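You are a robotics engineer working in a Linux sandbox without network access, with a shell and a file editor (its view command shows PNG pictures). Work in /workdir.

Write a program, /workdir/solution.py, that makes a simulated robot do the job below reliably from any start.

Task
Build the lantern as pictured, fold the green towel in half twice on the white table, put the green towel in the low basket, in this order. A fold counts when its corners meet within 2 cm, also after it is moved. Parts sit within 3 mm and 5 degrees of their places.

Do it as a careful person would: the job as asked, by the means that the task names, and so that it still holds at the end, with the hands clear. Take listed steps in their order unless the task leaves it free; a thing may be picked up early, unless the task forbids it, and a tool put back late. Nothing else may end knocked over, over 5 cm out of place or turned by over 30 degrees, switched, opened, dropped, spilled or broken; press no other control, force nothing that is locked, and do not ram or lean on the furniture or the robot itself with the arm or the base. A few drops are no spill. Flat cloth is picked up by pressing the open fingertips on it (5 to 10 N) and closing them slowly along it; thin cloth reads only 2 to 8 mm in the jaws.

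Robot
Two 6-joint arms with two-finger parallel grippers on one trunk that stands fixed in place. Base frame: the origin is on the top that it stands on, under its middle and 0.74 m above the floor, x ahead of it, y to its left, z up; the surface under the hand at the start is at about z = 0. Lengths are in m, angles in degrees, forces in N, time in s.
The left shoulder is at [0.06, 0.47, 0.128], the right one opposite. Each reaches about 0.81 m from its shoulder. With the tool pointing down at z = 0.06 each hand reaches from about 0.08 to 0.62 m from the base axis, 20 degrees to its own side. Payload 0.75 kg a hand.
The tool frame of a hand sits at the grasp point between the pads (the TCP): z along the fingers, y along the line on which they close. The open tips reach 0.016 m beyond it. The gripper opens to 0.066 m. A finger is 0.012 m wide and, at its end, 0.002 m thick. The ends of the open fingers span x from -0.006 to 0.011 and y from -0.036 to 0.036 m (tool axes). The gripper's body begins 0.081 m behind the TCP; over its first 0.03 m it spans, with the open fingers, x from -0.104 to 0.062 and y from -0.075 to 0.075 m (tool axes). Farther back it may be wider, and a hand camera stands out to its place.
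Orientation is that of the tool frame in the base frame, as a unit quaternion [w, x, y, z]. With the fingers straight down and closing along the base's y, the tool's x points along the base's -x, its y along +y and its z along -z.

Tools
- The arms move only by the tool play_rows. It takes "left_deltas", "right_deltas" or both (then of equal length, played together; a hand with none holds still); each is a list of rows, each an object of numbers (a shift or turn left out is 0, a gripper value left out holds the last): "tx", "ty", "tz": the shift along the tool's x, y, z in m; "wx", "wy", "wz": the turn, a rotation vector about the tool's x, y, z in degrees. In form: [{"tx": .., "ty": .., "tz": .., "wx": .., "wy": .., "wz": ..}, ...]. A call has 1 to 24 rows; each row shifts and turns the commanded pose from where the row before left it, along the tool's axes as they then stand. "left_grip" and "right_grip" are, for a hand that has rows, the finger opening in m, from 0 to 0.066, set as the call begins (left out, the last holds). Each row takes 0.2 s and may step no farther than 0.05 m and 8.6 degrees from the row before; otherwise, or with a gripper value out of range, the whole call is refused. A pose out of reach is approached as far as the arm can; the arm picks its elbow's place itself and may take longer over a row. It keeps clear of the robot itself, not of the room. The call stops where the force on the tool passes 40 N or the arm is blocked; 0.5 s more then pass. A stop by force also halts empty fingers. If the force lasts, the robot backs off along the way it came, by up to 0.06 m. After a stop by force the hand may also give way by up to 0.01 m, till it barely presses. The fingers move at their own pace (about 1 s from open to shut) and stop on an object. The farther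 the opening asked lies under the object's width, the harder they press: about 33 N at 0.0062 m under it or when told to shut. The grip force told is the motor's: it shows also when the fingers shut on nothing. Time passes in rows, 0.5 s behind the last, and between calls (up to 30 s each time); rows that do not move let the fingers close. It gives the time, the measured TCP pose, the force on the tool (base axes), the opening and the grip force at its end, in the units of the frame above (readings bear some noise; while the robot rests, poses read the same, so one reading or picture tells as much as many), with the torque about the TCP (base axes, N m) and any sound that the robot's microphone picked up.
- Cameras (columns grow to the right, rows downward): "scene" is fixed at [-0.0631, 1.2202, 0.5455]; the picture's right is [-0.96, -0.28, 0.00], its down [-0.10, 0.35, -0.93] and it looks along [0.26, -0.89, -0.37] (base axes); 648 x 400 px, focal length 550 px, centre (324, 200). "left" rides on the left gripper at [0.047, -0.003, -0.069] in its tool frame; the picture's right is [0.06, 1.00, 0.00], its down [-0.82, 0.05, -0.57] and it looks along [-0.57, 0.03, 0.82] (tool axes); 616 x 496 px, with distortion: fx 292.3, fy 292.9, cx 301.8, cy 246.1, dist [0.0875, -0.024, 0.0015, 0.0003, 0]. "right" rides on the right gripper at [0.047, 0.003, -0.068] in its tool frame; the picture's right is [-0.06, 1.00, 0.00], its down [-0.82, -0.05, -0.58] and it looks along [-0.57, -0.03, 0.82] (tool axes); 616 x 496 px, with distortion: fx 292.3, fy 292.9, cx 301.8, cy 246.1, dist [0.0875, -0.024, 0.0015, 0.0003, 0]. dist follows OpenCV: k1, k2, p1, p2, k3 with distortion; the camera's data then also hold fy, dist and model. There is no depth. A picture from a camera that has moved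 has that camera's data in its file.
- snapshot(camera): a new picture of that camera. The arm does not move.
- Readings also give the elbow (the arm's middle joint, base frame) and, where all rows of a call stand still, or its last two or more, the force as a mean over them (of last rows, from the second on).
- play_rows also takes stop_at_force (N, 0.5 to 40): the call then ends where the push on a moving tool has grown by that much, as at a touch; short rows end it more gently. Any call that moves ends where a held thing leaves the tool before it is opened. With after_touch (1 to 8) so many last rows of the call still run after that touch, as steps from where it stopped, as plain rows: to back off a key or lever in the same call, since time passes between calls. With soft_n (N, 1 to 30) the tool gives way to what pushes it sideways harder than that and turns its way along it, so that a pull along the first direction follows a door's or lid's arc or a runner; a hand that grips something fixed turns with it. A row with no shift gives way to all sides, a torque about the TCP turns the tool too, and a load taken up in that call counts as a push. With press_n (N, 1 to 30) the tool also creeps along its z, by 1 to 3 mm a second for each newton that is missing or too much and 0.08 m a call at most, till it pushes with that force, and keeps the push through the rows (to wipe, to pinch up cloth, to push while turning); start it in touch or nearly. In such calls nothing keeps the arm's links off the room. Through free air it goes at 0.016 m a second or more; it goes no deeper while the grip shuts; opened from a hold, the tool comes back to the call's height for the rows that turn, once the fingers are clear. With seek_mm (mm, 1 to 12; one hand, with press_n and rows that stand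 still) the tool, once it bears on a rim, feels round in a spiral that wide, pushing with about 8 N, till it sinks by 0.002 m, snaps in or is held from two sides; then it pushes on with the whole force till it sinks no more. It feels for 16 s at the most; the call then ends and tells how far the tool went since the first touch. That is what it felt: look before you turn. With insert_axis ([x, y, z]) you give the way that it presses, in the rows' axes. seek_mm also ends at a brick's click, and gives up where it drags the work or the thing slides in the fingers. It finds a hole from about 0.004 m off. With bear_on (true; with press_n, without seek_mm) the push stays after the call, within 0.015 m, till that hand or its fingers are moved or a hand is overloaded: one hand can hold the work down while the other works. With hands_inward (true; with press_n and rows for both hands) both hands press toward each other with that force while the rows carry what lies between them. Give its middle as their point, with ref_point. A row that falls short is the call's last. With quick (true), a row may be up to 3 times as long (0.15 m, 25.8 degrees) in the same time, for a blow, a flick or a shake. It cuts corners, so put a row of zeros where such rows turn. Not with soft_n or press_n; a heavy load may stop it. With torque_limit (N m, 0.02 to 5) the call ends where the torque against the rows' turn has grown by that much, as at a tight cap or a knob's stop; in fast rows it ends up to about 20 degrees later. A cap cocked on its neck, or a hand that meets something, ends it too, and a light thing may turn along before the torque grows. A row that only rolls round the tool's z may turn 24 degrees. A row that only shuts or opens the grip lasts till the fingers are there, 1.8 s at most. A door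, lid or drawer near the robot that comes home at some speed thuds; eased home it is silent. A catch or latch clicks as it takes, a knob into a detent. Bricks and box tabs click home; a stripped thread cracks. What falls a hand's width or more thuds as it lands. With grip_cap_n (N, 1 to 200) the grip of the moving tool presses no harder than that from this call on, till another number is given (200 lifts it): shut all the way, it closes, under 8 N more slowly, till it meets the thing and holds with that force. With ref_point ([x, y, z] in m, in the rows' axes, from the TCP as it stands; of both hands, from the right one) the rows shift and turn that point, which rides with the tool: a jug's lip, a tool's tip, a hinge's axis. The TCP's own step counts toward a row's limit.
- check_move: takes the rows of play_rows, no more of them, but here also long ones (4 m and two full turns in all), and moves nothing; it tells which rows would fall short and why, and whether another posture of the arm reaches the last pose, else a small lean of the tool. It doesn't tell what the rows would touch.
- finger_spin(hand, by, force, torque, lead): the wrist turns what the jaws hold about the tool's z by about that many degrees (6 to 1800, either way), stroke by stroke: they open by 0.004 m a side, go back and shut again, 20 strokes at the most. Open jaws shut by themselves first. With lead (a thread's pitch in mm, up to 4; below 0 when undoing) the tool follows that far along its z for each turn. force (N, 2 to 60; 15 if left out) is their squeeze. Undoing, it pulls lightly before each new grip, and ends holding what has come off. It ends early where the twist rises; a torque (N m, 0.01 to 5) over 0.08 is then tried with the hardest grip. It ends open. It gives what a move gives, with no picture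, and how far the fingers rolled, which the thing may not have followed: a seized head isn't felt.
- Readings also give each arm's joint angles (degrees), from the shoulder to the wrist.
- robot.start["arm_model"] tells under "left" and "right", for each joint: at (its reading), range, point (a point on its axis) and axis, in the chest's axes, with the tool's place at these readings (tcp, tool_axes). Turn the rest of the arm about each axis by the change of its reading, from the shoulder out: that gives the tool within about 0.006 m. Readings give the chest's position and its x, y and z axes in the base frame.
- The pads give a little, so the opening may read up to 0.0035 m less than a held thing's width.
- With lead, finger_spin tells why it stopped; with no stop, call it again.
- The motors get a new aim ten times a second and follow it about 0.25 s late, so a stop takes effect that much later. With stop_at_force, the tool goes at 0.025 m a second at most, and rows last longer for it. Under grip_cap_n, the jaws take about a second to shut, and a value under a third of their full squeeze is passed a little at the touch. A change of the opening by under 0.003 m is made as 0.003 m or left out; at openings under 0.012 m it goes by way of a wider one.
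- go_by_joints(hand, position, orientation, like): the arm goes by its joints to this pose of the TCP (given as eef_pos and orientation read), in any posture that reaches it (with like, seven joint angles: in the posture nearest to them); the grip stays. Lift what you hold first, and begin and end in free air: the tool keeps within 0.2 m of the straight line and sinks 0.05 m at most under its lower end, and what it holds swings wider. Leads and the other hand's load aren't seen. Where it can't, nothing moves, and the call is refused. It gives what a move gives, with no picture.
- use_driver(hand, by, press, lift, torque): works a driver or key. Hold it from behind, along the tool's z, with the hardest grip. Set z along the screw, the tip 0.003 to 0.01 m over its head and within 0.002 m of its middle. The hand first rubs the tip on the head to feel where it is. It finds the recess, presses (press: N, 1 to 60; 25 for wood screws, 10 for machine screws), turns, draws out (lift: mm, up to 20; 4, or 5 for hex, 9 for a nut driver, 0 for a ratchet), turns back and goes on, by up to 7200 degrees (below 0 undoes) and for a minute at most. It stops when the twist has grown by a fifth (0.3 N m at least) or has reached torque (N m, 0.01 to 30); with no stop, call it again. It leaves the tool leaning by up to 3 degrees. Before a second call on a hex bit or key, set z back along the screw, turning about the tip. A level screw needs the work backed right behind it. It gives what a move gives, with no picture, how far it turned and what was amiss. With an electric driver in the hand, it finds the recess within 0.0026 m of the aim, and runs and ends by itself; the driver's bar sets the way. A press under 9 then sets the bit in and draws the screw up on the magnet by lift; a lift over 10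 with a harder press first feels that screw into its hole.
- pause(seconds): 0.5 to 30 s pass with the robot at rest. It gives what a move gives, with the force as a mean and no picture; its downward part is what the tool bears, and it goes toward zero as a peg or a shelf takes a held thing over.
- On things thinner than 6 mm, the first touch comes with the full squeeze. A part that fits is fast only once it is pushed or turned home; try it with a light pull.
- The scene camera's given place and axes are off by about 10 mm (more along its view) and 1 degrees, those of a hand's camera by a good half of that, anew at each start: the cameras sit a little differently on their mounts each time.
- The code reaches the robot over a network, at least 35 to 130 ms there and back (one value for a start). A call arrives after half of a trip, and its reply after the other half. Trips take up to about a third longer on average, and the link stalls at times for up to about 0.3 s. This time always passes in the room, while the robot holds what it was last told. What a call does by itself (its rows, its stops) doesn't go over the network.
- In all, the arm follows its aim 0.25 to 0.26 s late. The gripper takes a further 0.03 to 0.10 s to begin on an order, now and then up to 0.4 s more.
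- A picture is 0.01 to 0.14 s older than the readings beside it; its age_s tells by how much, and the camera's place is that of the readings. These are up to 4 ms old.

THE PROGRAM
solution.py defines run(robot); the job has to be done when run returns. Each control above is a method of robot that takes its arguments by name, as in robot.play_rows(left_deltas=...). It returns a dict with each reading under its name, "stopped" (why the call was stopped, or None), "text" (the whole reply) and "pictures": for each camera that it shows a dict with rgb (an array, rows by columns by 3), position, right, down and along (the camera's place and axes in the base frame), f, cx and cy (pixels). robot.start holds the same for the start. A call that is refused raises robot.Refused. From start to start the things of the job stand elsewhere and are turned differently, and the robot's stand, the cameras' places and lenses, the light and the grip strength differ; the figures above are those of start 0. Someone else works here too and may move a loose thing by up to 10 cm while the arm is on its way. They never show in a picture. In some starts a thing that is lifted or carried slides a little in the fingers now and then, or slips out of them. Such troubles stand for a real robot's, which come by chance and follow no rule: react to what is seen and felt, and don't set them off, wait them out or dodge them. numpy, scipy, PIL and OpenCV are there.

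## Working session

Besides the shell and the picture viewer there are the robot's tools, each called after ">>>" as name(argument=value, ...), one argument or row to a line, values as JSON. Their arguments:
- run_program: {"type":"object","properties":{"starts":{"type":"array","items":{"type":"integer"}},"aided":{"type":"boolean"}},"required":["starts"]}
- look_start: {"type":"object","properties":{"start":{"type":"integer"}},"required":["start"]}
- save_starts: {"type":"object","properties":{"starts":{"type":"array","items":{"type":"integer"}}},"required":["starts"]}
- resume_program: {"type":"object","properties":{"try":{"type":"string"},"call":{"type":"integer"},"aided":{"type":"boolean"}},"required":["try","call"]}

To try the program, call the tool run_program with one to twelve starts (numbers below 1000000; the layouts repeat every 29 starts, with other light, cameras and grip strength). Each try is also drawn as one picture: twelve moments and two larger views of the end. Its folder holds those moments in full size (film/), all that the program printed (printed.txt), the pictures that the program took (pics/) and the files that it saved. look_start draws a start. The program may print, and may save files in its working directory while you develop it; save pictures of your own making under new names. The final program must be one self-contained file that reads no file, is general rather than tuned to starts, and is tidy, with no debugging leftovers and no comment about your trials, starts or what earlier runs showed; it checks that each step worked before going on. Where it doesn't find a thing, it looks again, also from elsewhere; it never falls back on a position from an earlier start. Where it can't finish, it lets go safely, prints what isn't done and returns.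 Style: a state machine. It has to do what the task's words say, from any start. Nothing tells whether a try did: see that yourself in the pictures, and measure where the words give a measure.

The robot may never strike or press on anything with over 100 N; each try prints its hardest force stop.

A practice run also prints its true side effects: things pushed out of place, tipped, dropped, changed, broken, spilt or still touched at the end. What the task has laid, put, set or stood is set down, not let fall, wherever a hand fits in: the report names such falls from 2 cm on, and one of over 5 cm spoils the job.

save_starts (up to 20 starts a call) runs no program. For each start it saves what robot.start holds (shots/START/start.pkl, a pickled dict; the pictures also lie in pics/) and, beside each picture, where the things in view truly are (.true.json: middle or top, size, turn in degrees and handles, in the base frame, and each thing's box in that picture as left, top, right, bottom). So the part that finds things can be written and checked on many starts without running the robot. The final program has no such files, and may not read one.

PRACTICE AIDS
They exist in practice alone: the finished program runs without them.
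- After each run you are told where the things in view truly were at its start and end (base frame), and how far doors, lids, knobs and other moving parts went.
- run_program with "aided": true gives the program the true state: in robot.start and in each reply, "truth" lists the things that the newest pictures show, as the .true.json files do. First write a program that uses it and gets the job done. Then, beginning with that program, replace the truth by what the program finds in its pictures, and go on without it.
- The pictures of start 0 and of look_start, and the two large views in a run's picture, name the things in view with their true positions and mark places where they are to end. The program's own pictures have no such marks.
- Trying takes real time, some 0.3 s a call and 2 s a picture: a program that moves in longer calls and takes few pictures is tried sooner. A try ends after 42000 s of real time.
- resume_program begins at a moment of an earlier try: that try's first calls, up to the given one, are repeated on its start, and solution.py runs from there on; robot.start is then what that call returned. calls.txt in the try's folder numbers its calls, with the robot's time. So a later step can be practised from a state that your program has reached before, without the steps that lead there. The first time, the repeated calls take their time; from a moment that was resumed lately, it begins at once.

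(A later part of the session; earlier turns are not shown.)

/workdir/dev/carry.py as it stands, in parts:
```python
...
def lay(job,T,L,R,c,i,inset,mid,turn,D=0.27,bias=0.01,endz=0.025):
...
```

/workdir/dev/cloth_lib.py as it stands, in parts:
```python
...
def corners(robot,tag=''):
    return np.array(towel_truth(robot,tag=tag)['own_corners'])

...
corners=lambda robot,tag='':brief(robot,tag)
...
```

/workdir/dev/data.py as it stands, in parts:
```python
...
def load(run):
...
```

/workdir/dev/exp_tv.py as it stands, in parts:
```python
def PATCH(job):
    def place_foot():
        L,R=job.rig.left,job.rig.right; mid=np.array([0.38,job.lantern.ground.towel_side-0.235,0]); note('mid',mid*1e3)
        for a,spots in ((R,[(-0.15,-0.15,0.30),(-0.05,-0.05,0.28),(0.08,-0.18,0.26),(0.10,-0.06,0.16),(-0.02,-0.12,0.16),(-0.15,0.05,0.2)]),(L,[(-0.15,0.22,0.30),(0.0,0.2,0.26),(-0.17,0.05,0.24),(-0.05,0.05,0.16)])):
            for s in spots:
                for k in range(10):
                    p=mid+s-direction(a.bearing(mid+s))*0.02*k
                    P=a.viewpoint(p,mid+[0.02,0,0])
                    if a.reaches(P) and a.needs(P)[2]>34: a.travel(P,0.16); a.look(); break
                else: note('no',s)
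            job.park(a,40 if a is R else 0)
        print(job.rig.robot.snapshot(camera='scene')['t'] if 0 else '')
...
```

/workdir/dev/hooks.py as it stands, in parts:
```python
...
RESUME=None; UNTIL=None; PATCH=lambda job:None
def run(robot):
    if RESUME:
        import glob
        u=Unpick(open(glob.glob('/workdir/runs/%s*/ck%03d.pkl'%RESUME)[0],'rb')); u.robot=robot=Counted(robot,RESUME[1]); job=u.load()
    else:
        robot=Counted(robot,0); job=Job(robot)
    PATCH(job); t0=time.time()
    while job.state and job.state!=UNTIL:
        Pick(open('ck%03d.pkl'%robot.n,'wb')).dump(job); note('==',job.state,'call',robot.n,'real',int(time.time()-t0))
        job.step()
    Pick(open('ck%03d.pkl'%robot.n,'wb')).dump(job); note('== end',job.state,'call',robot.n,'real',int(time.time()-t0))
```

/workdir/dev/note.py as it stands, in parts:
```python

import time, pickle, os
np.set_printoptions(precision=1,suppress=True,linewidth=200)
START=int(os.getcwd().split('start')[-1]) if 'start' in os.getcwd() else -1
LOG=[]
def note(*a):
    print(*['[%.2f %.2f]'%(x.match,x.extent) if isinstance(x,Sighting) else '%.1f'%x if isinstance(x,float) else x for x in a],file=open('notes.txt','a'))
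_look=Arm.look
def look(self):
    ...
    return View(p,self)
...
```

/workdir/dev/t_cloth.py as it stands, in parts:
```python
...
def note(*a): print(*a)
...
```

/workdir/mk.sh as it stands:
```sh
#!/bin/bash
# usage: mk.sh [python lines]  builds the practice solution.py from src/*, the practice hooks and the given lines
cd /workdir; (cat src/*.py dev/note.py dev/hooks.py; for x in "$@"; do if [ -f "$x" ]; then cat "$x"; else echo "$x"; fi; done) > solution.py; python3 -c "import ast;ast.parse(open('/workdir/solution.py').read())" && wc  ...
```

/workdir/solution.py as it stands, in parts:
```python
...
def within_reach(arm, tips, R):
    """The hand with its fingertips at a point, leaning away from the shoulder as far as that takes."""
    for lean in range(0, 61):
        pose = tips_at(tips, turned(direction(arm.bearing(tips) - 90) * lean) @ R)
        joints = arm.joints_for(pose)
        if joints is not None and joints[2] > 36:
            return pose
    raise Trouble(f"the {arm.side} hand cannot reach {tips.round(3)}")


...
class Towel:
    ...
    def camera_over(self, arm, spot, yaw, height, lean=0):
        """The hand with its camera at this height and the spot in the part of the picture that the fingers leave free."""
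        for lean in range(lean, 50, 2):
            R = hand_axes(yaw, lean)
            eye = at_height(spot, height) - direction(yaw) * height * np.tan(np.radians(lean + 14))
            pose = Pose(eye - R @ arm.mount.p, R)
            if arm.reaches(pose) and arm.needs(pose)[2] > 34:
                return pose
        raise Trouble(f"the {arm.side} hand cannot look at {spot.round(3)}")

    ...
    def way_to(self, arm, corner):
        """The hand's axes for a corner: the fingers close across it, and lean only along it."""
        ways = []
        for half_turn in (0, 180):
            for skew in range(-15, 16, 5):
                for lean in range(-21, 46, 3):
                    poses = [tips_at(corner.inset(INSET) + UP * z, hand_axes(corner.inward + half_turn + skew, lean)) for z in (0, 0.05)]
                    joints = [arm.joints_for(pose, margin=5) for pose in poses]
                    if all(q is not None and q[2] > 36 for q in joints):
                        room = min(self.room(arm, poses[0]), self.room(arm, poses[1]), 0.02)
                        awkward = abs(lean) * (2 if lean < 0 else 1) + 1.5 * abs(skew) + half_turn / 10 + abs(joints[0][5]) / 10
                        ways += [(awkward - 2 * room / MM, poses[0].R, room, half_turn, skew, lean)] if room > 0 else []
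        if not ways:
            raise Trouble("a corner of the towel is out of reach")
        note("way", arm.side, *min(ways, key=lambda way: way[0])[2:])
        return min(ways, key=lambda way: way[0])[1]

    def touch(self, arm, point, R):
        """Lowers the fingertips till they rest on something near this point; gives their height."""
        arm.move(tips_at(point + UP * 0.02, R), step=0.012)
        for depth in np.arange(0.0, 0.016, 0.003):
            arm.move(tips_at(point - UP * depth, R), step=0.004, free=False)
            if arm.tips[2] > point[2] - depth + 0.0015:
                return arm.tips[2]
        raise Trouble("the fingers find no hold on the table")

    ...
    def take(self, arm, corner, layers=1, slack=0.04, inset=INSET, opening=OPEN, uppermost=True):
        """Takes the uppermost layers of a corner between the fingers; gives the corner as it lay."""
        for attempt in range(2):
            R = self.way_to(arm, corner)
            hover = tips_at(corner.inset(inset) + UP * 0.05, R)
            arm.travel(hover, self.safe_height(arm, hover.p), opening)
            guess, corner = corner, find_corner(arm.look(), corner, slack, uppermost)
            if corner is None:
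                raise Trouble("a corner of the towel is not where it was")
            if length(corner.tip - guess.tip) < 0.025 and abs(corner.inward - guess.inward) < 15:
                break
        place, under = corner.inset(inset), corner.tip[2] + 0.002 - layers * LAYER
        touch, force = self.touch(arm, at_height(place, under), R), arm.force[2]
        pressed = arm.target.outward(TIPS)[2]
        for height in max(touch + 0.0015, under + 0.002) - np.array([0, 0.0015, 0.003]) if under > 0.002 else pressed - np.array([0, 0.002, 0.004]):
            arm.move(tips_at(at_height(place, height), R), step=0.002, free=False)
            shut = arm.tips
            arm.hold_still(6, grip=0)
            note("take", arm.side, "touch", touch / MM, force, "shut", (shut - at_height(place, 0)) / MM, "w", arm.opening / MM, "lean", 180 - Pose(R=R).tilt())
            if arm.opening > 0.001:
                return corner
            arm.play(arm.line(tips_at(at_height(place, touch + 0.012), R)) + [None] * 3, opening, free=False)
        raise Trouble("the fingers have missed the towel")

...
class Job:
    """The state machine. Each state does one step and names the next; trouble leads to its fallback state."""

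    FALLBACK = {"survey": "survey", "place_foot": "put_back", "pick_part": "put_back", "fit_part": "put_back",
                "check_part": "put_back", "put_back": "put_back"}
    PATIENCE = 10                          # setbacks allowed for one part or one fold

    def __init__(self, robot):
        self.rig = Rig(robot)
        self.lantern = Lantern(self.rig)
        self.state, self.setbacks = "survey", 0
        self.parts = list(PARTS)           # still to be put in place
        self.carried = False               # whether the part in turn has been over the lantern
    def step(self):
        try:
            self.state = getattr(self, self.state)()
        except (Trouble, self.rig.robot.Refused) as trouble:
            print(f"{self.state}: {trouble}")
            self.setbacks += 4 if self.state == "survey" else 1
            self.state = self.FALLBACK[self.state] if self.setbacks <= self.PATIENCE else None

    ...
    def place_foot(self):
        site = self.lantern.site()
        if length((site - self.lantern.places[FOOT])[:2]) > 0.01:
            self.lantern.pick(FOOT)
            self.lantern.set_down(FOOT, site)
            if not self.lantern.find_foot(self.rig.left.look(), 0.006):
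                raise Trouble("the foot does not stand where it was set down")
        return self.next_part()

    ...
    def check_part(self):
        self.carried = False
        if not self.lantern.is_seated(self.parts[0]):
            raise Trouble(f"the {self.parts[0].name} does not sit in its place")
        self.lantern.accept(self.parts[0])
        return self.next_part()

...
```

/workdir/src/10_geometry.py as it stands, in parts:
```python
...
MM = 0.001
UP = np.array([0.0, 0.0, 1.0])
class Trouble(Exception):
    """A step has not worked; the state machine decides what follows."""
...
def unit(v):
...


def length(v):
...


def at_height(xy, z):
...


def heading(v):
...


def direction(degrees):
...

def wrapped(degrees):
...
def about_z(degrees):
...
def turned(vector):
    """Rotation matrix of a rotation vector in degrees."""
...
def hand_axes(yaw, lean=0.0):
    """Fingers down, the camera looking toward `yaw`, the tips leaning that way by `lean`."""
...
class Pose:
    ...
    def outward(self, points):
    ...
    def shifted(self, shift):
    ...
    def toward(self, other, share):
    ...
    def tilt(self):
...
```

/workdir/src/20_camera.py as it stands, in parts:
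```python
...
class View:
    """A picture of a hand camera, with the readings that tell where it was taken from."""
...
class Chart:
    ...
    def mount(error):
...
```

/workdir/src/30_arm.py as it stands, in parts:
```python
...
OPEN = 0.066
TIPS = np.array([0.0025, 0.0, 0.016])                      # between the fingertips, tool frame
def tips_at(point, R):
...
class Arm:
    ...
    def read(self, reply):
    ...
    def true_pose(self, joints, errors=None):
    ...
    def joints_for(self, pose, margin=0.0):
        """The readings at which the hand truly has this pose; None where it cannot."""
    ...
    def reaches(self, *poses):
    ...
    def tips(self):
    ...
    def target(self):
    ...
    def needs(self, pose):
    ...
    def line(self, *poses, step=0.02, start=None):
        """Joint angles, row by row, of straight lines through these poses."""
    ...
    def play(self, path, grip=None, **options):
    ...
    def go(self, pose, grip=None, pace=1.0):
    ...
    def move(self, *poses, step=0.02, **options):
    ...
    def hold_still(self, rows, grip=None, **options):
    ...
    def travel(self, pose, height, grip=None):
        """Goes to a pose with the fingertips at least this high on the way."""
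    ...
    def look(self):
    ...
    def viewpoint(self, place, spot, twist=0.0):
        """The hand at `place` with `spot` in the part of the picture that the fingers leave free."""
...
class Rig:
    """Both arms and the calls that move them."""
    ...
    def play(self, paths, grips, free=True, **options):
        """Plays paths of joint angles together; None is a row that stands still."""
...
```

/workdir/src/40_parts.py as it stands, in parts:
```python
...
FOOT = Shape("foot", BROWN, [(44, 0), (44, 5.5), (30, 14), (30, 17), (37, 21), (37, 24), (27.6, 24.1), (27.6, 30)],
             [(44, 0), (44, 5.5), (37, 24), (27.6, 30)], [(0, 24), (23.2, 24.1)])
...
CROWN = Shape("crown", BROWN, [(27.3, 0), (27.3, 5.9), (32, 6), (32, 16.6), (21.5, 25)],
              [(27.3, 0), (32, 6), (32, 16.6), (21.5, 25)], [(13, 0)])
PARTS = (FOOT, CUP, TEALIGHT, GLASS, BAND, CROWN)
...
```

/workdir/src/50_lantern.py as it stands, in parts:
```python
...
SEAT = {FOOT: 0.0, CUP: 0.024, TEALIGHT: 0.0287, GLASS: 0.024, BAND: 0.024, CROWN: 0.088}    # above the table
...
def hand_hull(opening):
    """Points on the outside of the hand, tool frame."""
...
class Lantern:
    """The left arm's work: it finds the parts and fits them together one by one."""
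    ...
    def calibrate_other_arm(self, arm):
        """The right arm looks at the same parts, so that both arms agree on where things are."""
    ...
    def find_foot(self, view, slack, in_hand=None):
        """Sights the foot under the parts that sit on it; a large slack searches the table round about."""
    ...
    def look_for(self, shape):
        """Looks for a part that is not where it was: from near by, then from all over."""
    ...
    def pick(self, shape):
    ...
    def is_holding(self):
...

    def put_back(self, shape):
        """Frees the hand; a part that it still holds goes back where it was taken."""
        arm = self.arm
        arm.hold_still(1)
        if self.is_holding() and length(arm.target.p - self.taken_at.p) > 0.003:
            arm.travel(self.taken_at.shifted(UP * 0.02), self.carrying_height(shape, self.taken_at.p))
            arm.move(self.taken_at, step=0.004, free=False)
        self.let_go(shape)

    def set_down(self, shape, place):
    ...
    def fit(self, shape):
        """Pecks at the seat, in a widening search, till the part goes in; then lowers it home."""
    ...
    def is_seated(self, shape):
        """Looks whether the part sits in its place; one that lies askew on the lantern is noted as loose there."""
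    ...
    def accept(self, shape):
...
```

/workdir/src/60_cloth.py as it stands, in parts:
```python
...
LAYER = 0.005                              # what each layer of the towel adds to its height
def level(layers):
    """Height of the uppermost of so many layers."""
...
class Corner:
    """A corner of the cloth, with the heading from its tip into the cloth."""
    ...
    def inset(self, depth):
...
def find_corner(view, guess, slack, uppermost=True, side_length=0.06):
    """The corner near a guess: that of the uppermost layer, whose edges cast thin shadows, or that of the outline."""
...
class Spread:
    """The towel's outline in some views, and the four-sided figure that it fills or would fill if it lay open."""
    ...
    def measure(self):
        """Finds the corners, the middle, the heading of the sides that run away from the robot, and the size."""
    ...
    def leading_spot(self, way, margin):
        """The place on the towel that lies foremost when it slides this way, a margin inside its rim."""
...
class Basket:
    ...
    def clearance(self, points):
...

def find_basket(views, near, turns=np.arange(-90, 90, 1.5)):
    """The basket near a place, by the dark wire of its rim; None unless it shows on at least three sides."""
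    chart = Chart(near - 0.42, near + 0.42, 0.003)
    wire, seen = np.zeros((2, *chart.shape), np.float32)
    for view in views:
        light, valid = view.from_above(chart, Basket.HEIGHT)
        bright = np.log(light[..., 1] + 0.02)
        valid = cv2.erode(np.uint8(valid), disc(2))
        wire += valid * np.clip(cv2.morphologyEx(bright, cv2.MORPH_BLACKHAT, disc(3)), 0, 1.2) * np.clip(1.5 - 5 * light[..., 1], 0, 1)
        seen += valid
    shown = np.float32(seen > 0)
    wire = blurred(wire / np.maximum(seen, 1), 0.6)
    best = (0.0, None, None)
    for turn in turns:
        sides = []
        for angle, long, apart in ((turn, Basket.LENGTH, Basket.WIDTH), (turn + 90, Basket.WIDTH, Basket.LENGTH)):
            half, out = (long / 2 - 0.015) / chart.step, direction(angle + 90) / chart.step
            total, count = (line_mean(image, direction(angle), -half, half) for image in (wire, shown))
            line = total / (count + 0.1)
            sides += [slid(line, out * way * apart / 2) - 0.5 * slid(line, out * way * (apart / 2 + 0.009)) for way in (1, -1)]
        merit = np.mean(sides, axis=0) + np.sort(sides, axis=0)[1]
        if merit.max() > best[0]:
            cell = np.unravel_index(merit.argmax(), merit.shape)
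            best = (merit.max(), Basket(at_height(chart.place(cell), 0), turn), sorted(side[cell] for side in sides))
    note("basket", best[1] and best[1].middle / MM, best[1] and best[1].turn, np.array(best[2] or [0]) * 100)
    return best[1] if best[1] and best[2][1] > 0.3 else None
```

```bash
cd /workdir; python3 - <<'E'
s=open('src/60_cloth.py').read()
s=s.replace('''def find_basket(views, near, turns=np.arange(-90, 90, 1.5)):
    """The basket near a place, by the dark wire of its rim; None unless it shows on at least three sides."""''','''def find_basket(views, near, sides_needed, turns=np.arange(-90, 90, 1.5)):
    """The basket near a place, by the dark wire of its rim; None unless so many of its sides show."""''')
s=s.replace("np.sort(sides, axis=0)[1]","np.sort(sides, axis=0)[-sides_needed]").replace("best[2][1] > 0.3","best[2][-sides_needed] > 0.3")
open('src/60_cloth.py','w').write(s)
E
cat > src/70_towel.py <<'E'


# ---------------------------------------------------------------- handling the towel

LOOKOUTS = [(0.35, 0.1, 0.0), (0.35, -0.2, 0.0), (0.35, -0.45, 0.0), (0.35, 0.35, 0.0)]
INSET = 0.010                              # how far from its tip the fingers take a corner
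HELD = 0.013                               # how far the tip then stands out from between them
EMPTY = 0.001                              # fingers that shut farther than this hold no cloth


def within_reach(arm, tips, R):
    """The hand with its fingertips at a point, leaning away from the shoulder as far as that takes."""
    for lean in range(0, 61):
        pose = tips_at(tips, turned(direction(arm.bearing(tips) - 90) * lean) @ R)
        joints = arm.joints_for(pose)
        if joints is not None and joints[2] > 36:
            return pose
    raise Trouble(f"the {arm.side} hand cannot reach {tips.round(3)}")


def at_ease(arm, *poses):
    """Whether the arm reaches these poses with some way left in every joint."""
    joints = [arm.joints_for(pose, margin=4) for pose in poses]
    return all(q is not None and q[2] > 36 for q in joints)


def track(arm, stops):
    """Rows that take the fingertips through these (point, axes, number of rows)."""
    last, path = Pose(arm.target.outward(TIPS), arm.target.R), []
    for point, R, count in stops:
        goal = Pose(point, within_reach(arm, point, R).R)
        between = [last.toward(goal, (i + 1) / count) for i in range(count)]
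        path += [arm.needs(within_reach(arm, pose.p, pose.R)) for pose in between]
        last = goal
    return path


def edge_axes(inward, lean):
    """The fingers closing across an edge, the outer one lower than the inner."""
    return hand_axes(inward, lean) @ about_z(-90)


class Hands:
    """What the two hands can do with cloth: look at it, slide it, take it, carry it and let it go."""

    def __init__(self, rig, lantern):
        self.rig, self.left, self.right = rig, rig.left, rig.right
        self.lantern, self.basket = lantern, None
        self.paths, self.summit = {}, 0    # the carry under way, and the row from which it goes on rather than back

    def other(self, arm):
        return self.right if arm is self.left else self.left

    def nearer_arm(self, point):
        return self.left if point[1] > 0 else self.right

    def room(self, arm, pose, opening=OPEN):
        """How far the hand in this pose stays from the other hand, the lantern, the trunk, the basket and the table's back."""
        points, others = pose.outward(hand_hull(opening)), self.other(arm).target.outward(hand_hull(0.0))
        posts = np.array([(*self.lantern[:2], FOOT.radius, SEAT[CROWN] + CROWN.height), (0, 0, 0.05, 0.5)])
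        return min(np.linalg.norm(points[:, None] - others, axis=2).min() - 0.025, clearance(points, posts),
                   self.basket.clearance(points) - 0.004, (0.545 + 0.3 * points[:, 2] - points[:, 0]).min())

    def reach(self, arm, pose, opening=OPEN):
        """Goes to a pose over the lantern and the basket, or just over the towel if it is near."""
        arm.travel(pose, 0.07 if length((arm.target.p - pose.p)[:2]) < 0.08 else 0.15, opening)

    def park(self, arm):
        bearing = -35 if arm is self.left else 35
        pose = Pose(at_height(arm.shoulder + direction(bearing) * 0.2, 0.22), hand_axes(bearing))
        if length(arm.target.p - pose.p) > 0.02:
            arm.travel(pose, 0.15, OPEN)

    def camera_over(self, arm, spot, yaw, height, lean=0):
        """The hand with its camera at this height and the spot in the part of the picture that the fingers leave free."""
        for lean in range(lean, 50, 2):
            R = hand_axes(yaw, lean)
            eye = at_height(spot, height) - direction(yaw) * height * np.tan(np.radians(lean + 14))
            pose = Pose(eye - R @ arm.mount.p, R)
            if arm.reaches(pose) and arm.needs(pose)[2] > 34:
                return pose
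        raise Trouble(f"the {arm.side} hand cannot look at {spot.round(3)}")

    def look_at(self, spot):
        arm = self.nearer_arm(spot)
        self.park(self.other(arm))
        arm.travel(self.camera_over(arm, spot, arm.bearing(spot), 0.32), 0.15, OPEN)
        return arm.look()

    def inspect(self, arm, corner, slack=0.035):
        """Looks closely at a corner of the towel; gives that of the uppermost layer and that of the outline."""
        ways = []
        for aside in (0, -20, 20, -40, 40, -60, 60):
            for lean in (14, 6):
                try:
                    pose = self.camera_over(arm, corner.tip, corner.inward + aside, 0.165, lean)
                except Trouble:
                    continue
                ways += [pose] if self.room(arm, pose) > 0.015 else []
        self.reach(arm, ways[0] if ways else self.camera_over(arm, corner.tip, arm.bearing(corner.tip), 0.2))
        view = arm.look()
        lowest = Corner(at_height(corner.tip, level(1)), corner.inward)
        return find_corner(view, corner, slack), find_corner(view, lowest, slack, uppermost=False)

    def touch(self, arm, point, R):
        """Lowers the fingertips till they rest on something near this point; gives their height."""
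        arm.move(tips_at(point + UP * 0.02, R), step=0.012)
        for depth in np.arange(0.0, 0.019, 0.003):
            arm.move(tips_at(point - UP * depth, R), step=0.004, free=False)
            if arm.tips[2] > point[2] - depth + 0.0015:
                return arm.tips[2]
        raise Trouble("the fingers find nothing to rest on")

    def slide(self, grip, goal, turn, layers):
        """Slides and turns the towel by pressing the open fingertips on it."""
        def poses(yaw, lean, z):
            return [tips_at(at_height(grip + (goal - grip) * share, z), hand_axes(yaw + turn * share, lean)) for share in np.linspace(0, 1, 7)]

        ways = [(lean + abs(wrapped(yaw + turn / 2 - arm.bearing(grip))) / 10, arm, yaw, lean)
                for arm in (self.left, self.right) for yaw in heading(goal - grip) + np.array([0, 180]) for lean in range(0, 46, 3)
                if at_ease(arm, *poses(yaw, lean, 0.0), *poses(yaw, lean, 0.06))]
        if not ways:
            raise Trouble("the towel is out of reach")
        _, arm, yaw, lean = min(ways, key=lambda way: way[0])
        self.park(self.other(arm))
        self.reach(arm, poses(yaw, lean, 0.06)[0])
        height = self.touch(arm, at_height(grip, layers * LAYER), hand_axes(yaw, lean)) - 0.003
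        arm.move(*poses(yaw, lean, height), step=0.008, free=False)
        note("slid", arm.side, lean, grip / MM, (goal - grip) / MM, turn, (arm.tips - goal) / MM, arm.force)
        arm.move(arm.target.shifted(UP * 0.05), step=0.01)

    def way_to(self, arm, corner, opening):
        """The hand's axes for a corner: the fingers close across it, and lean only along it."""
        ways = []
        for half_turn in (0, 180):
            for skew in range(-15, 16, 5):
                for lean in range(-21, 46, 3):
                    poses = [tips_at(corner.inset(INSET) + UP * z, hand_axes(corner.inward + half_turn + skew, lean)) for z in (0, 0.05)]
                    if at_ease(arm, *poses):
                        room = min(self.room(arm, poses[0], opening), self.room(arm, poses[1], opening), 0.02)
                        awkward = abs(lean) * (2 if lean < 0 else 1) + 1.5 * abs(skew) + half_turn / 10 + abs(arm.needs(poses[0])[5]) / 10
                        ways += [(awkward - 2 * room / MM, poses[0].R, room, half_turn, skew, lean)] if room > 0 else []
        if not ways:
            raise Trouble("a corner of the towel is out of reach")
        note("way", arm.side, *min(ways, key=lambda way: way[0])[2:])
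        return min(ways, key=lambda way: way[0])[1]

    def take(self, arm, corner, layers=1, inset=INSET, opening=0.05, uppermost=True, way=None):
        """Takes the uppermost layers of a corner between the fingers; gives the corner as it lay."""
        for attempt in range(2):
            R = (way or self.way_to)(arm, corner, opening)
            self.reach(arm, tips_at(corner.inset(inset) + UP * 0.05, R))
            guess, corner = corner, find_corner(arm.look(), corner, 0.04, uppermost)
            if corner is None:
                raise Trouble("a corner of the towel is not where it was")
            if length(corner.tip - guess.tip) < 0.025 and abs(wrapped(corner.inward - guess.inward)) < 15:
                break
        place, under = corner.inset(inset), corner.tip[2] + 0.002 - layers * LAYER
        arm.play([None] * 2, opening)
        touch = self.touch(arm, at_height(place, under), R)
        pressed = arm.target.outward(TIPS)[2]
        for lower in (0, 0.0015, 0.003):
            if under > 0.002:              # cloth lies below: the fingers shut just clear of it
                arm.move(tips_at(at_height(place, touch + 0.008), R), step=0.004, free=False)
                arm.move(tips_at(at_height(place, touch + 0.0025 - lower), R), step=0.002, free=False)
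            else:
                arm.move(tips_at(at_height(place, pressed - lower), R), step=0.002, free=False)
            note("take", arm.side, "touch", touch / MM, "shut", (arm.tips - at_height(place, 0)) / MM, "lean", 180 - Pose(R=R).tilt())
            arm.hold_still(6, grip=0)
            note("w", arm.opening / MM)
            if arm.opening > EMPTY:
                return corner
            arm.play(arm.line(tips_at(at_height(place, touch + 0.012), R)) + [None] * 3, opening, free=False)
        raise Trouble("the fingers have missed the towel")

    def carry(self, stops, summit):
        """Moves the hands together through their stops; after so many of these there is no way back."""
        self.paths = {arm: [arm.aim] + track(arm, stops[arm]) for arm in stops}
        self.summit = sum(stop[2] for stop in next(iter(stops.values()))[:summit])
        note("room", *[min(self.room(a, a.true_pose(q), 0.005) for q in p[len(p) // 2:]) / MM for a, p in self.paths.items()])
        self.rig.play({arm: path[1:] for arm, path in self.paths.items()}, {}, free=False)
        note("carried", *[(arm.tips - stops[arm][-1][0]) / MM for arm in stops], *[arm.opening / MM for arm in stops])
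        self.paths = {}

    def release(self, *arms, away=None):
        self.rig.play({arm: [None] * 4 for arm in arms}, {arm: 0.04 for arm in arms}, free=False)
        self.rig.play({arm: track(arm, [(arm.target.outward(TIPS) + UP * 0.05 + (away or {}).get(arm, 0), arm.target.R, 4)])
                       for arm in arms}, {})

    def let_go(self):
        """Ends a carry that was cut short, at its nearer end, and opens the hands there."""
        paths, self.paths = self.paths, {}
        if any(EMPTY < arm.opening < 0.03 for arm in paths):
            row = int(np.mean([np.abs(np.array(path) - arm.joints).sum(1).argmin() for arm, path in paths.items()]))
            self.rig.play({arm: path[row:] if row > self.summit else path[row:0:-1] for arm, path in paths.items()}, {}, free=False)
        shut = [arm for arm in (self.left, self.right) if arm.opening < 0.03]
        if shut:
            self.release(*shut)


class Towel:
    """The towel's part of the job. The first fold goes from right to left, the second from near to far."""

    def __init__(self, rig, lantern):
        self.hands, self.left, self.right = Hands(rig, lantern), rig.left, rig.right
        self.spread = None                 # the towel as last seen
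        self.size = None                   # of the open towel
        self.folds = 0
        self.goals = {}                    # the corners on which each hand lays its own

    def find_basket(self):
        hands = self.hands
        for spot in ([hands.basket.middle] if hands.basket else []) + sorted(np.array(LOOKOUTS), key=lambda spot: spot[1]):
            views = [hands.look_at(spot)]
            basket = find_basket(views, spot, 3)
            if basket:
                views += [hands.look_at(basket.middle + direction(basket.turn) * end) for end in (-0.12, 0.06)]
                basket = find_basket(views, basket.middle, 4, basket.turn + np.arange(-9, 9.1, 1))
            if basket:
                hands.basket = basket
                return
        raise Trouble("the basket is not in sight")

    def look_over(self):
        """Looks till the towel's whole outline has been seen, and tells from its size how often it is folded."""
        views, spots = [], ([self.spread.middle] if self.spread else []) + list(np.array(LOOKOUTS))
        while spots and len(views) < 10:
            views.append(self.hands.look_at(spots.pop(0)))
            spread = Spread(views, level(2 ** self.folds) if self.folds < 2 else level(2))
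            if spread.area > 0.01 and len(spread.unseen) < 8:
                self.spread = spread.measure()
                self.size = self.size or spread.depth * spread.width
                self.folds = int(np.clip(round(np.log2(self.size / (spread.depth * spread.width))), 0, 2))
                note("spread", self.folds, spread.area * 1e4, spread.middle[:2] / MM, spread.turn, *[c.tip[:2] / MM for c in spread.corners])
                return spread
            if spread.area > 0.01:
                crowd = (np.linalg.norm(spread.unseen[:, None] - spread.unseen, axis=2) < 0.1).sum(1)
                spots.insert(0, at_height(spread.unseen[crowd.argmax()], 0))
        raise Trouble("the towel is not wholly in sight")

    def wrong_corner(self):
        """A corner to be turned over, with its hand and its goal: the far right one has to lie as a flap, the others flat."""
        for i, corner in enumerate(self.spread.corners):
            flap, arm = self.spread.flap(corner), self.right if i < 2 else self.left
            if i == 1 and flap is None:
                return arm, corner, corner.inset(0.17)
            if i != 1 and flap is not None:
                return arm, flap, corner.tip
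        return None

    def turn_corner(self):
        hands, (arm, corner, goal) = self.hands, self.wrong_corner()
        hands.park(hands.other(arm))
        start = hands.take(arm, corner).tip
        way, half, R = unit(at_height(goal - start, 0)), length(goal - start) / 2, arm.target.R
        hands.carry({arm: [(at_height(start + way * (half - 0.015), max(half - 0.025, 0.035)), R, 6),
                           (at_height(goal - way * min(0.065, 0.8 * half), 0.035), turned(direction(heading(way) + 90) * 15) @ R, 7)]}, 1)
        hands.release(arm)

    def place(self):
        """Where the towel's middle should lie for the next step, and by how much the towel should be turned."""
        spread, basket = self.spread, self.hands.basket
        rim = basket.frame.outward(np.array([[-1, 1, 0], [1, 1, 0]]) * [basket.LENGTH / 2, basket.WIDTH / 2, 0])[:, 1].max()
        if self.folds == 0:
            return np.array([0.335, max(-0.015, spread.middle[1] + rim + 0.055 - spread.corners[0].tip[1]), 0.0]), 0.0
        if self.folds == 1:
            return np.array([0.34, min(max(0.09, rim + 0.275), self.hands.lantern[1] - 0.353), 0.0]), 3 - spread.turn
        return np.array([0.33, max(-0.01, rim + 0.15), 0.0]), (90 if spread.width > spread.depth else 0) - spread.turn

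    def out_of_place(self):
        place, turn = self.place()
        return length(place - self.spread.middle) > (0.015, 0.02, 0.03)[self.folds] or abs(turn) > (6, 6, 12)[self.folds]

    def slide(self):
        (place, turn), middle = self.place(), self.spread.middle
        grip = middle if self.folds == 2 or length(place - middle) < 0.02 and self.folds else self.spread.leading_spot(place - middle, 0.038)
        self.hands.slide(grip, place + about_z(turn) @ (grip - middle), turn, 2 ** self.folds)
        self.spread.middle = place

    def sight(self, arm, corner):
        outline = self.hands.inspect(arm, corner)[1]
        if outline is None:
            raise Trouble("a corner of the towel is not where it was")
        return outline

    def fold_frame(self):
        """Across the fold from the right hand's goal to the left hand's, and the way in which the fold goes."""
        across = unit(at_height(self.goals[self.left].tip - self.goals[self.right].tip, 0))
        return across, np.cross(UP, across) * (1 if self.folds == 0 or across[0] > across[1] else -1)

    def fold_once(self):
        """The left hand lays the flap on the far left corner; the right hand's corner rolls over onto the near left one."""
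        hands, left, right = self.hands, self.left, self.right
        near_right, far_right, far_left, near_left = self.spread.corners
        hands.park(right)
        self.goals = {right: self.sight(left, near_left), left: self.sight(left, far_left)}
        hands.take(left, self.spread.flap(far_right))
        held = hands.take(right, near_right, inset=0.012, opening=0.045)
        across, way = self.fold_frame()
        stops = {}
        for arm, R, aside, short, end in ((left, hand_axes(heading(-way - across)), -0.007, 0.007, (0.020, 0.028)),
                                          (right, about_z(wrapped(heading(way + across) - held.inward)) @ right.target.R, 0.019, 0.029, (0.075, 0.045))):
            goal = at_height(self.goals[arm].tip, 0) + across * aside
            stops[arm] = [(goal - way * behind + UP * z, R, rows)
                          for behind, z, rows in ((0.215 + short, 0.215, 14), (0.06 + short, 0.06, 10), (*end, 4))]
        hands.carry(stops, 1)
        hands.release(left, right)

    def misfit(self, arm, corner, layers):
        """The uppermost layer's corner and the outline's, as this hand sees them."""
        top, outline = self.hands.inspect(arm, Corner(at_height(corner.tip, level(layers)), corner.inward))
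        if top is None or outline is None:
            raise Trouble("a corner of the fold is not to be seen")
        note("misfit", arm.side, (top.tip - outline.tip)[:2] / MM)
        return top, outline

    def rolled(self, arm, start, share):
        """The hand's axes in the second fold: it leans well over and rolls half round, and so turns its corner over."""
        side, (yaw, lean) = 1 if arm is self.left else -1, start
        return hand_axes(yaw + wrapped(self.spread.turn - side * 90 - yaw) * share, lean + (52 - lean) * share) @ about_z(-side * 180 * share)

    def fold_twice(self):
        hands, left, right = self.hands, self.left, self.right
        near_right, far_right, far_left, near_left = self.spread.corners
        starts = {}

        def way(arm, corner, opening):
            for lean in range(42, 0, -2):
                starts[arm] = corner.inward, lean
                if at_ease(arm, *(tips_at(corner.inset(INSET) + [x, 0, z], self.rolled(arm, starts[arm], share))
                                  for x, z, share in ((0, 0, 0), (0, 0.05, 0), (0.03, 0.035, 0.12), (0.06, 0.075, 0.25), (0.09, 0.1, 0.37)))):
                    return hand_axes(*starts[arm])
            raise Trouble("a corner of the towel is out of reach")

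        hands.park(right)
        self.goals = {left: self.sight(left, far_left)}
        hands.park(left)
        self.goals[right] = self.sight(right, far_right)
        hands.park(right)
        hands.take(left, Corner(at_height(near_left.tip, level(2)), near_left.inward), 2, 0.013, OPEN, way=way)
        hands.take(right, Corner(at_height(near_right.tip, level(2)), near_right.inward), 2, 0.016, OPEN, uppermost=False, way=way)
        across, forward = self.fold_frame()
        stops, away = {}, {left: across * 0.03, right: -across * 0.03}
        for arm, aside in ((left, -0.029), (right, 0.024)):
            goal = at_height(self.goals[arm].tip, 0) + across * aside - forward * 0.005
            top = goal - forward * 0.130 + UP * 0.125
            stops[arm] = [(point, self.rolled(arm, starts[arm], share), rows) for point, share, rows in (
                (at_height((arm.tips + top) / 2, 0.075), 0.25, 7), (top, 0.5, 7), (top + forward * 0.02, 0.6, 3),
                (goal - forward * 0.04 + UP * 0.055, 0.9, 8), (goal + UP * 0.038, 1.0, 4))]
        hands.carry(stops, 2)
        hands.release(left, right, away=away)

    def pick_up(self):
        """Takes all four layers by their open edge, beside the corners: one finger on the table, one pinning them."""
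        hands, arm, corner = self.hands, self.right, self.spread.corners[3]
        hands.park(self.left)
        inward = self.spread.turn
        R, along = edge_axes(inward, 12), direction(inward)
        edge = at_height(corner.tip, 0) + direction(inward - 90) * 0.036
        hands.reach(arm, tips_at(edge + along * 0.01 + UP * 0.08, R))
        view = arm.look()
        corner = find_corner(view, Corner(at_height(corner.tip, level(2)), corner.inward), 0.035, uppermost=False)
        if corner is None:
            raise Trouble("the towel is not where it was")
        edge = at_height(corner.tip, 0) + direction(inward - 90) * 0.038
        rim = Pose(edge, about_z(inward)).inward(np.pad(Spread([view], level(2)).rim, ((0, 0), (0, 1))))
        outermost = rim[(np.abs(rim[:, 1]) < 0.012) & (np.abs(rim[:, 0]) < 0.02), 0].min(initial=0.0)
        grip = edge + along * (outermost - 0.006 + OPEN / 2) + UP * 0.007
        arm.move(tips_at(grip + UP * 0.035, R), tips_at(grip + UP * 0.02, R), step=0.012)
        arm.move(tips_at(grip - UP * 0.002, R), step=0.004, free=False)
        arm.hold_still(5, press_n=8)
        note("pressed", outermost / MM, (arm.tips - grip) / MM, arm.force)
        arm.hold_still(9, grip=0, press_n=8)
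        note("shut", (arm.tips - grip) / MM, arm.force, arm.opening / MM)
        hands.carry({arm: [(grip + along * 0.025 + UP * 0.06, R, 5)]}, 1)
        arm.look()

    def lay_in(self):
        hands, arm = self.hands, self.right
        R, along, start = arm.target.R, direction(self.spread.turn), at_height(arm.tips, 0)

        def over_basket(x, y, z, rows):
            return hands.basket.frame.outward(np.array([x, y, z])), edge_axes(hands.basket.turn, 12), rows

        hands.carry({arm: [(start + along * 0.09 + UP * 0.22, R, 8), (start + along * 0.09 + UP * 0.33, R, 4), over_basket(0.04, 0.008, 0.33, 16)]}, 0)
        eye = self.left.shoulder + unit(hands.basket.middle - self.left.shoulder) * 0.42
        self.left.travel(self.left.viewpoint(at_height(eye, 0.26), hands.basket.middle), 0.15, OPEN)
        seen = find_basket([self.left.look()], hands.basket.middle, 3, hands.basket.turn + np.arange(-30, 31, 1.5))
        if seen and length(seen.middle - hands.basket.middle) > 0.03:
            hands.basket = seen
        hands.carry({arm: [over_basket(*stop) for stop in ((0.13, 0.008, 0.235, 7), (0.09, 0.010, 0.195, 4), (0.01, 0.018, 0.115, 6),
                                                           (-0.08, 0.026, 0.04, 6), (-0.095, 0.026, 0.024, 3))]}, 0)
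        arm.hold_still(4, grip=0.05)
        arm.move(arm.target.shifted(UP * 0.1), step=0.012)
E
cat > src/90_job.py <<'E'


# ---------------------------------------------------------------- the job

class Job:
    """The state machine. Each state does one step and names the next; trouble leads to its fallback state."""

    FALLBACK = {"survey": "survey", "place_foot": "put_back", "pick_part": "put_back", "fit_part": "put_back",
                "check_part": "put_back", "put_back": "put_back", "find_basket": "find_basket", "finish": None}
    PATIENCE = 10                          # setbacks allowed for one part or one fold

    def __init__(self, robot):
        self.rig = Rig(robot)
        self.lantern, self.towel = Lantern(self.rig), None
        self.state, self.setbacks = "survey", 0
        self.parts = list(PARTS)           # still to be put in place
        self.carried = False               # whether the part in turn has been over the lantern

    def step(self):
        try:
            self.state = getattr(self, self.state)()
        except (Trouble, self.rig.robot.Refused) as trouble:
            print(f"{self.state}: {trouble}")
            note("TROUBLE", trouble)
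            self.setbacks += 4 if self.state == "survey" else 1
            self.state = self.FALLBACK.get(self.state, "let_go") if self.setbacks <= self.PATIENCE else None

    def park(self, arm, bearing, reach=0.24):
        arm.travel(Pose(at_height(arm.shoulder + direction(bearing) * reach, 0.24), hand_axes(bearing)), 0.2, OPEN)

    def survey(self):
        self.park(self.rig.right, 40)
        self.lantern.survey()
        self.park(self.rig.left, 0)
        self.lantern.calibrate_other_arm(self.rig.right)
        self.park(self.rig.right, 40)
        return "place_foot"

    def next_part(self):
        self.parts.pop(0)
        self.setbacks, self.carried = 0, False
        return "pick_part" if self.parts else "find_basket"

    def place_foot(self):
        site = self.lantern.site()
        if length((site - self.lantern.places[FOOT])[:2]) > 0.01:
            self.lantern.pick(FOOT)
            self.lantern.set_down(FOOT, site)
            if not self.lantern.find_foot(self.rig.left.look(), 0.006):
                raise Trouble("the foot does not stand where it was set down")
        return self.next_part()

    def pick_part(self):
        self.lantern.pick(self.parts[0])
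        return "fit_part"

    def fit_part(self):
        self.carried = True
        self.lantern.fit(self.parts[0])
        return "check_part"

    def check_part(self):
        self.carried = False
        if not self.lantern.is_seated(self.parts[0]):
            raise Trouble(f"the {self.parts[0].name} does not sit in its place")
        self.lantern.accept(self.parts[0])
        return self.next_part()

    def put_back(self):
        fallen = self.carried and not self.lantern.is_holding()
        self.lantern.put_back(self.parts[0])
        self.carried = fallen
        if self.lantern.foot_lost:
            self.lantern.look_for(FOOT)
        if self.parts[0] is FOOT:
            return "place_foot"
        return "check_part" if fallen else "pick_part"

    def find_basket(self):
        self.towel = self.towel or Towel(self.rig, self.lantern.places[FOOT])
        self.towel.find_basket()
        return "look_at_towel"

    def look_at_towel(self):
        towel, folds = self.towel, self.towel.folds
        towel.look_over()
        if towel.folds > folds:
            self.setbacks = 0
        if towel.folds == 0 and towel.wrong_corner():
            return "turn_corner"
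        if towel.out_of_place():
            return "slide_towel"
        return ("fold_once", "check_half", "pick_up_towel")[towel.folds]

    def turn_corner(self):
        self.setbacks += 1
        self.towel.turn_corner()
        return "look_at_towel"

    def slide_towel(self):
        self.setbacks += 1
        self.towel.slide()
        return "look_at_towel" if self.setbacks <= self.PATIENCE else None

    def fold_once(self):
        self.towel.fold_once()
        return "look_at_towel"

    def check_half(self):
        for corner in self.towel.spread.corners[2:]:
            self.towel.misfit(self.rig.left, corner, 2)
        return "fold_twice"

    def fold_twice(self):
        self.towel.fold_twice()
        return "look_at_towel"

    def pick_up_towel(self):
        self.towel.misfit(self.rig.right, self.towel.spread.corners[3], 4)
        self.towel.pick_up()
        return "lay_in_basket"

    def lay_in_basket(self):
        self.towel.lay_in()
        return "check_basket"

    def check_basket(self):
        self.towel.hands.look_at(self.towel.hands.basket.middle - [0.08, 0, 0])
        return None

    def let_go(self):
        self.towel.hands.let_go()
        return "look_at_towel"


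def run(robot):
    job = Job(robot)
    while job.state:
        job.step()
E
python3 - <<'E'
s=open('/workdir/dev/hooks.py').read()
s=s.replace("""        job.step()
""","""        st=job.state; job.step()
        if st in ('turn_corner','slide_towel','fold_once','fold_twice','pick_up_towel','lay_in_basket','let_go','mend_half','mend_quarter') : tr(job,st)
""")
s=s.replace("def run(robot):","""def tr(job,tag):
    if not job.rig.robot.start.get('truth'): return
    r=job.rig.robot.r.snapshot(camera='scene'); job.rig.robot.n+=1
    t=[x for x in r.get('truth') or [] if x['name']=='green towel']
    if not t: return
    t=t[0]; c=np.array(t['own_corners']); f=lambda c:' '.join('%d,%d,%d'%tuple(np.round(p*1e3)) for p in c)
    note('TRUTH',f(c),'| out',f(np.array(t['corners'])),'top %d open %.2f'%(t['top_z']*1e3,t['lies_open']))
def tints(job,run):
    import glob
    fs=sorted(glob.glob('/workdir/runs/%s*/v0*.pkl'%run))[:30]; ds=[pickle.load(open(f,'rb')) for f in fs]
    for a in (job.rig.left,job.rig.right):
        vs=[View(d['pic'],a) for d in [d for d in ds if d['side']==a.side][:10]]; a.tint=np.median([v.white/v.white[1] for v in vs],axis=0)
def run(robot):""")
open('/workdir/dev/hooks.py','w').write(s)
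E
cat > dev/from031.py <<'E'
def PATCH(job):
    tints(job,RESUME[0]); job.towel=None; job.state='find_basket'
E
./mk.sh "RESUME=('031_start107',143)" dev/from031.py
```

```text
1990 solution.py
```

>>> resume_program(
  try="031_start107",
  call=143,
  aided=true,
)

```text
start 107: the program ran to its end; ended at 909 s after 408 calls; force stops 0; side effects: none; picture: runs/064_start107/film.png
truly, at the start (base frame, m): lantern foot middle [0.299, 0.406, 0.015], turned 133.0 degrees; lantern cup middle [0.338, 0.16, 0.007], turned 165.0 degrees; lantern tealight middle [0.367, 0.3, 0.009], turned 78.0 degrees; lantern glass middle [0.567, 0.192, 0.035], turned 173.0 degrees; lantern band middle [0.455, 0.354, 0.008], turned 94.0 degrees; lantern crown middle [0.441, 0.171, 0.013], turned -93.0 degrees; green towel middle [0.384, -0.1, 0.004], its own corners [[0.233, -0.323, 0.003], [0.384, -0.21, 0.008], [0.521, 0.132, 0.003], [0.42, -0.044, 0.008]], 82% lying open; white table top [0.35, -0.1, 0.0], turned -90.0 degrees; low basket top [0.397, -0.458, 0.004], turned -91.0 degrees; leaflet middle [0.645, -0.099, 0.133], turned -88.0 degrees; laundry powder box middle [0.7, 0.25, 0.118], turned -90.0 degrees; low basket middle [0.397, -0.458, 0.034], turned -91.0 degrees
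truly, at the end (base frame, m): lantern foot middle [0.3, 0.405, 0.015], turned 133.0 degrees; lantern glass middle [0.3, 0.405, 0.059], turned -157.0 degrees; lantern band middle [0.3, 0.404, 0.032], turned 98.0 degrees; lantern crown middle [0.299, 0.405, 0.1], turned -61.0 degrees; green towel middle [0.329, -0.01, 0.012], its own corners [[0.261, 0.112, 0.022], [0.246, 0.104, 0.009], [0.248, 0.102, 0.003], [0.281, -0.138, 0.003]], 32% lying open; white table top [0.35, -0.1, 0.0], turned -90.0 degrees; low basket top [0.397, -0.458, 0.004], turned -91.0 degrees; low basket middle [0.397, -0.458, 0.034], turned -91.0 degrees; leaflet middle [0.645, -0.099, 0.133], turned -88.0 degrees; parts bin middle [0.395, -0.66, 0.063], turned -90.0 degrees
truly, parts that move: washing machine start button slides from 0 (shut) to 2 (open) mm: -0 at the start, -0 to -0 on the way, -0 at the end
fold_twice: a corner of the towel is not where it was
fold_twice: a corner of the towel is not where it was
fold_twice: a corner of the towel is not where it was
fold_twice: a corner of the towel is not where it was
```

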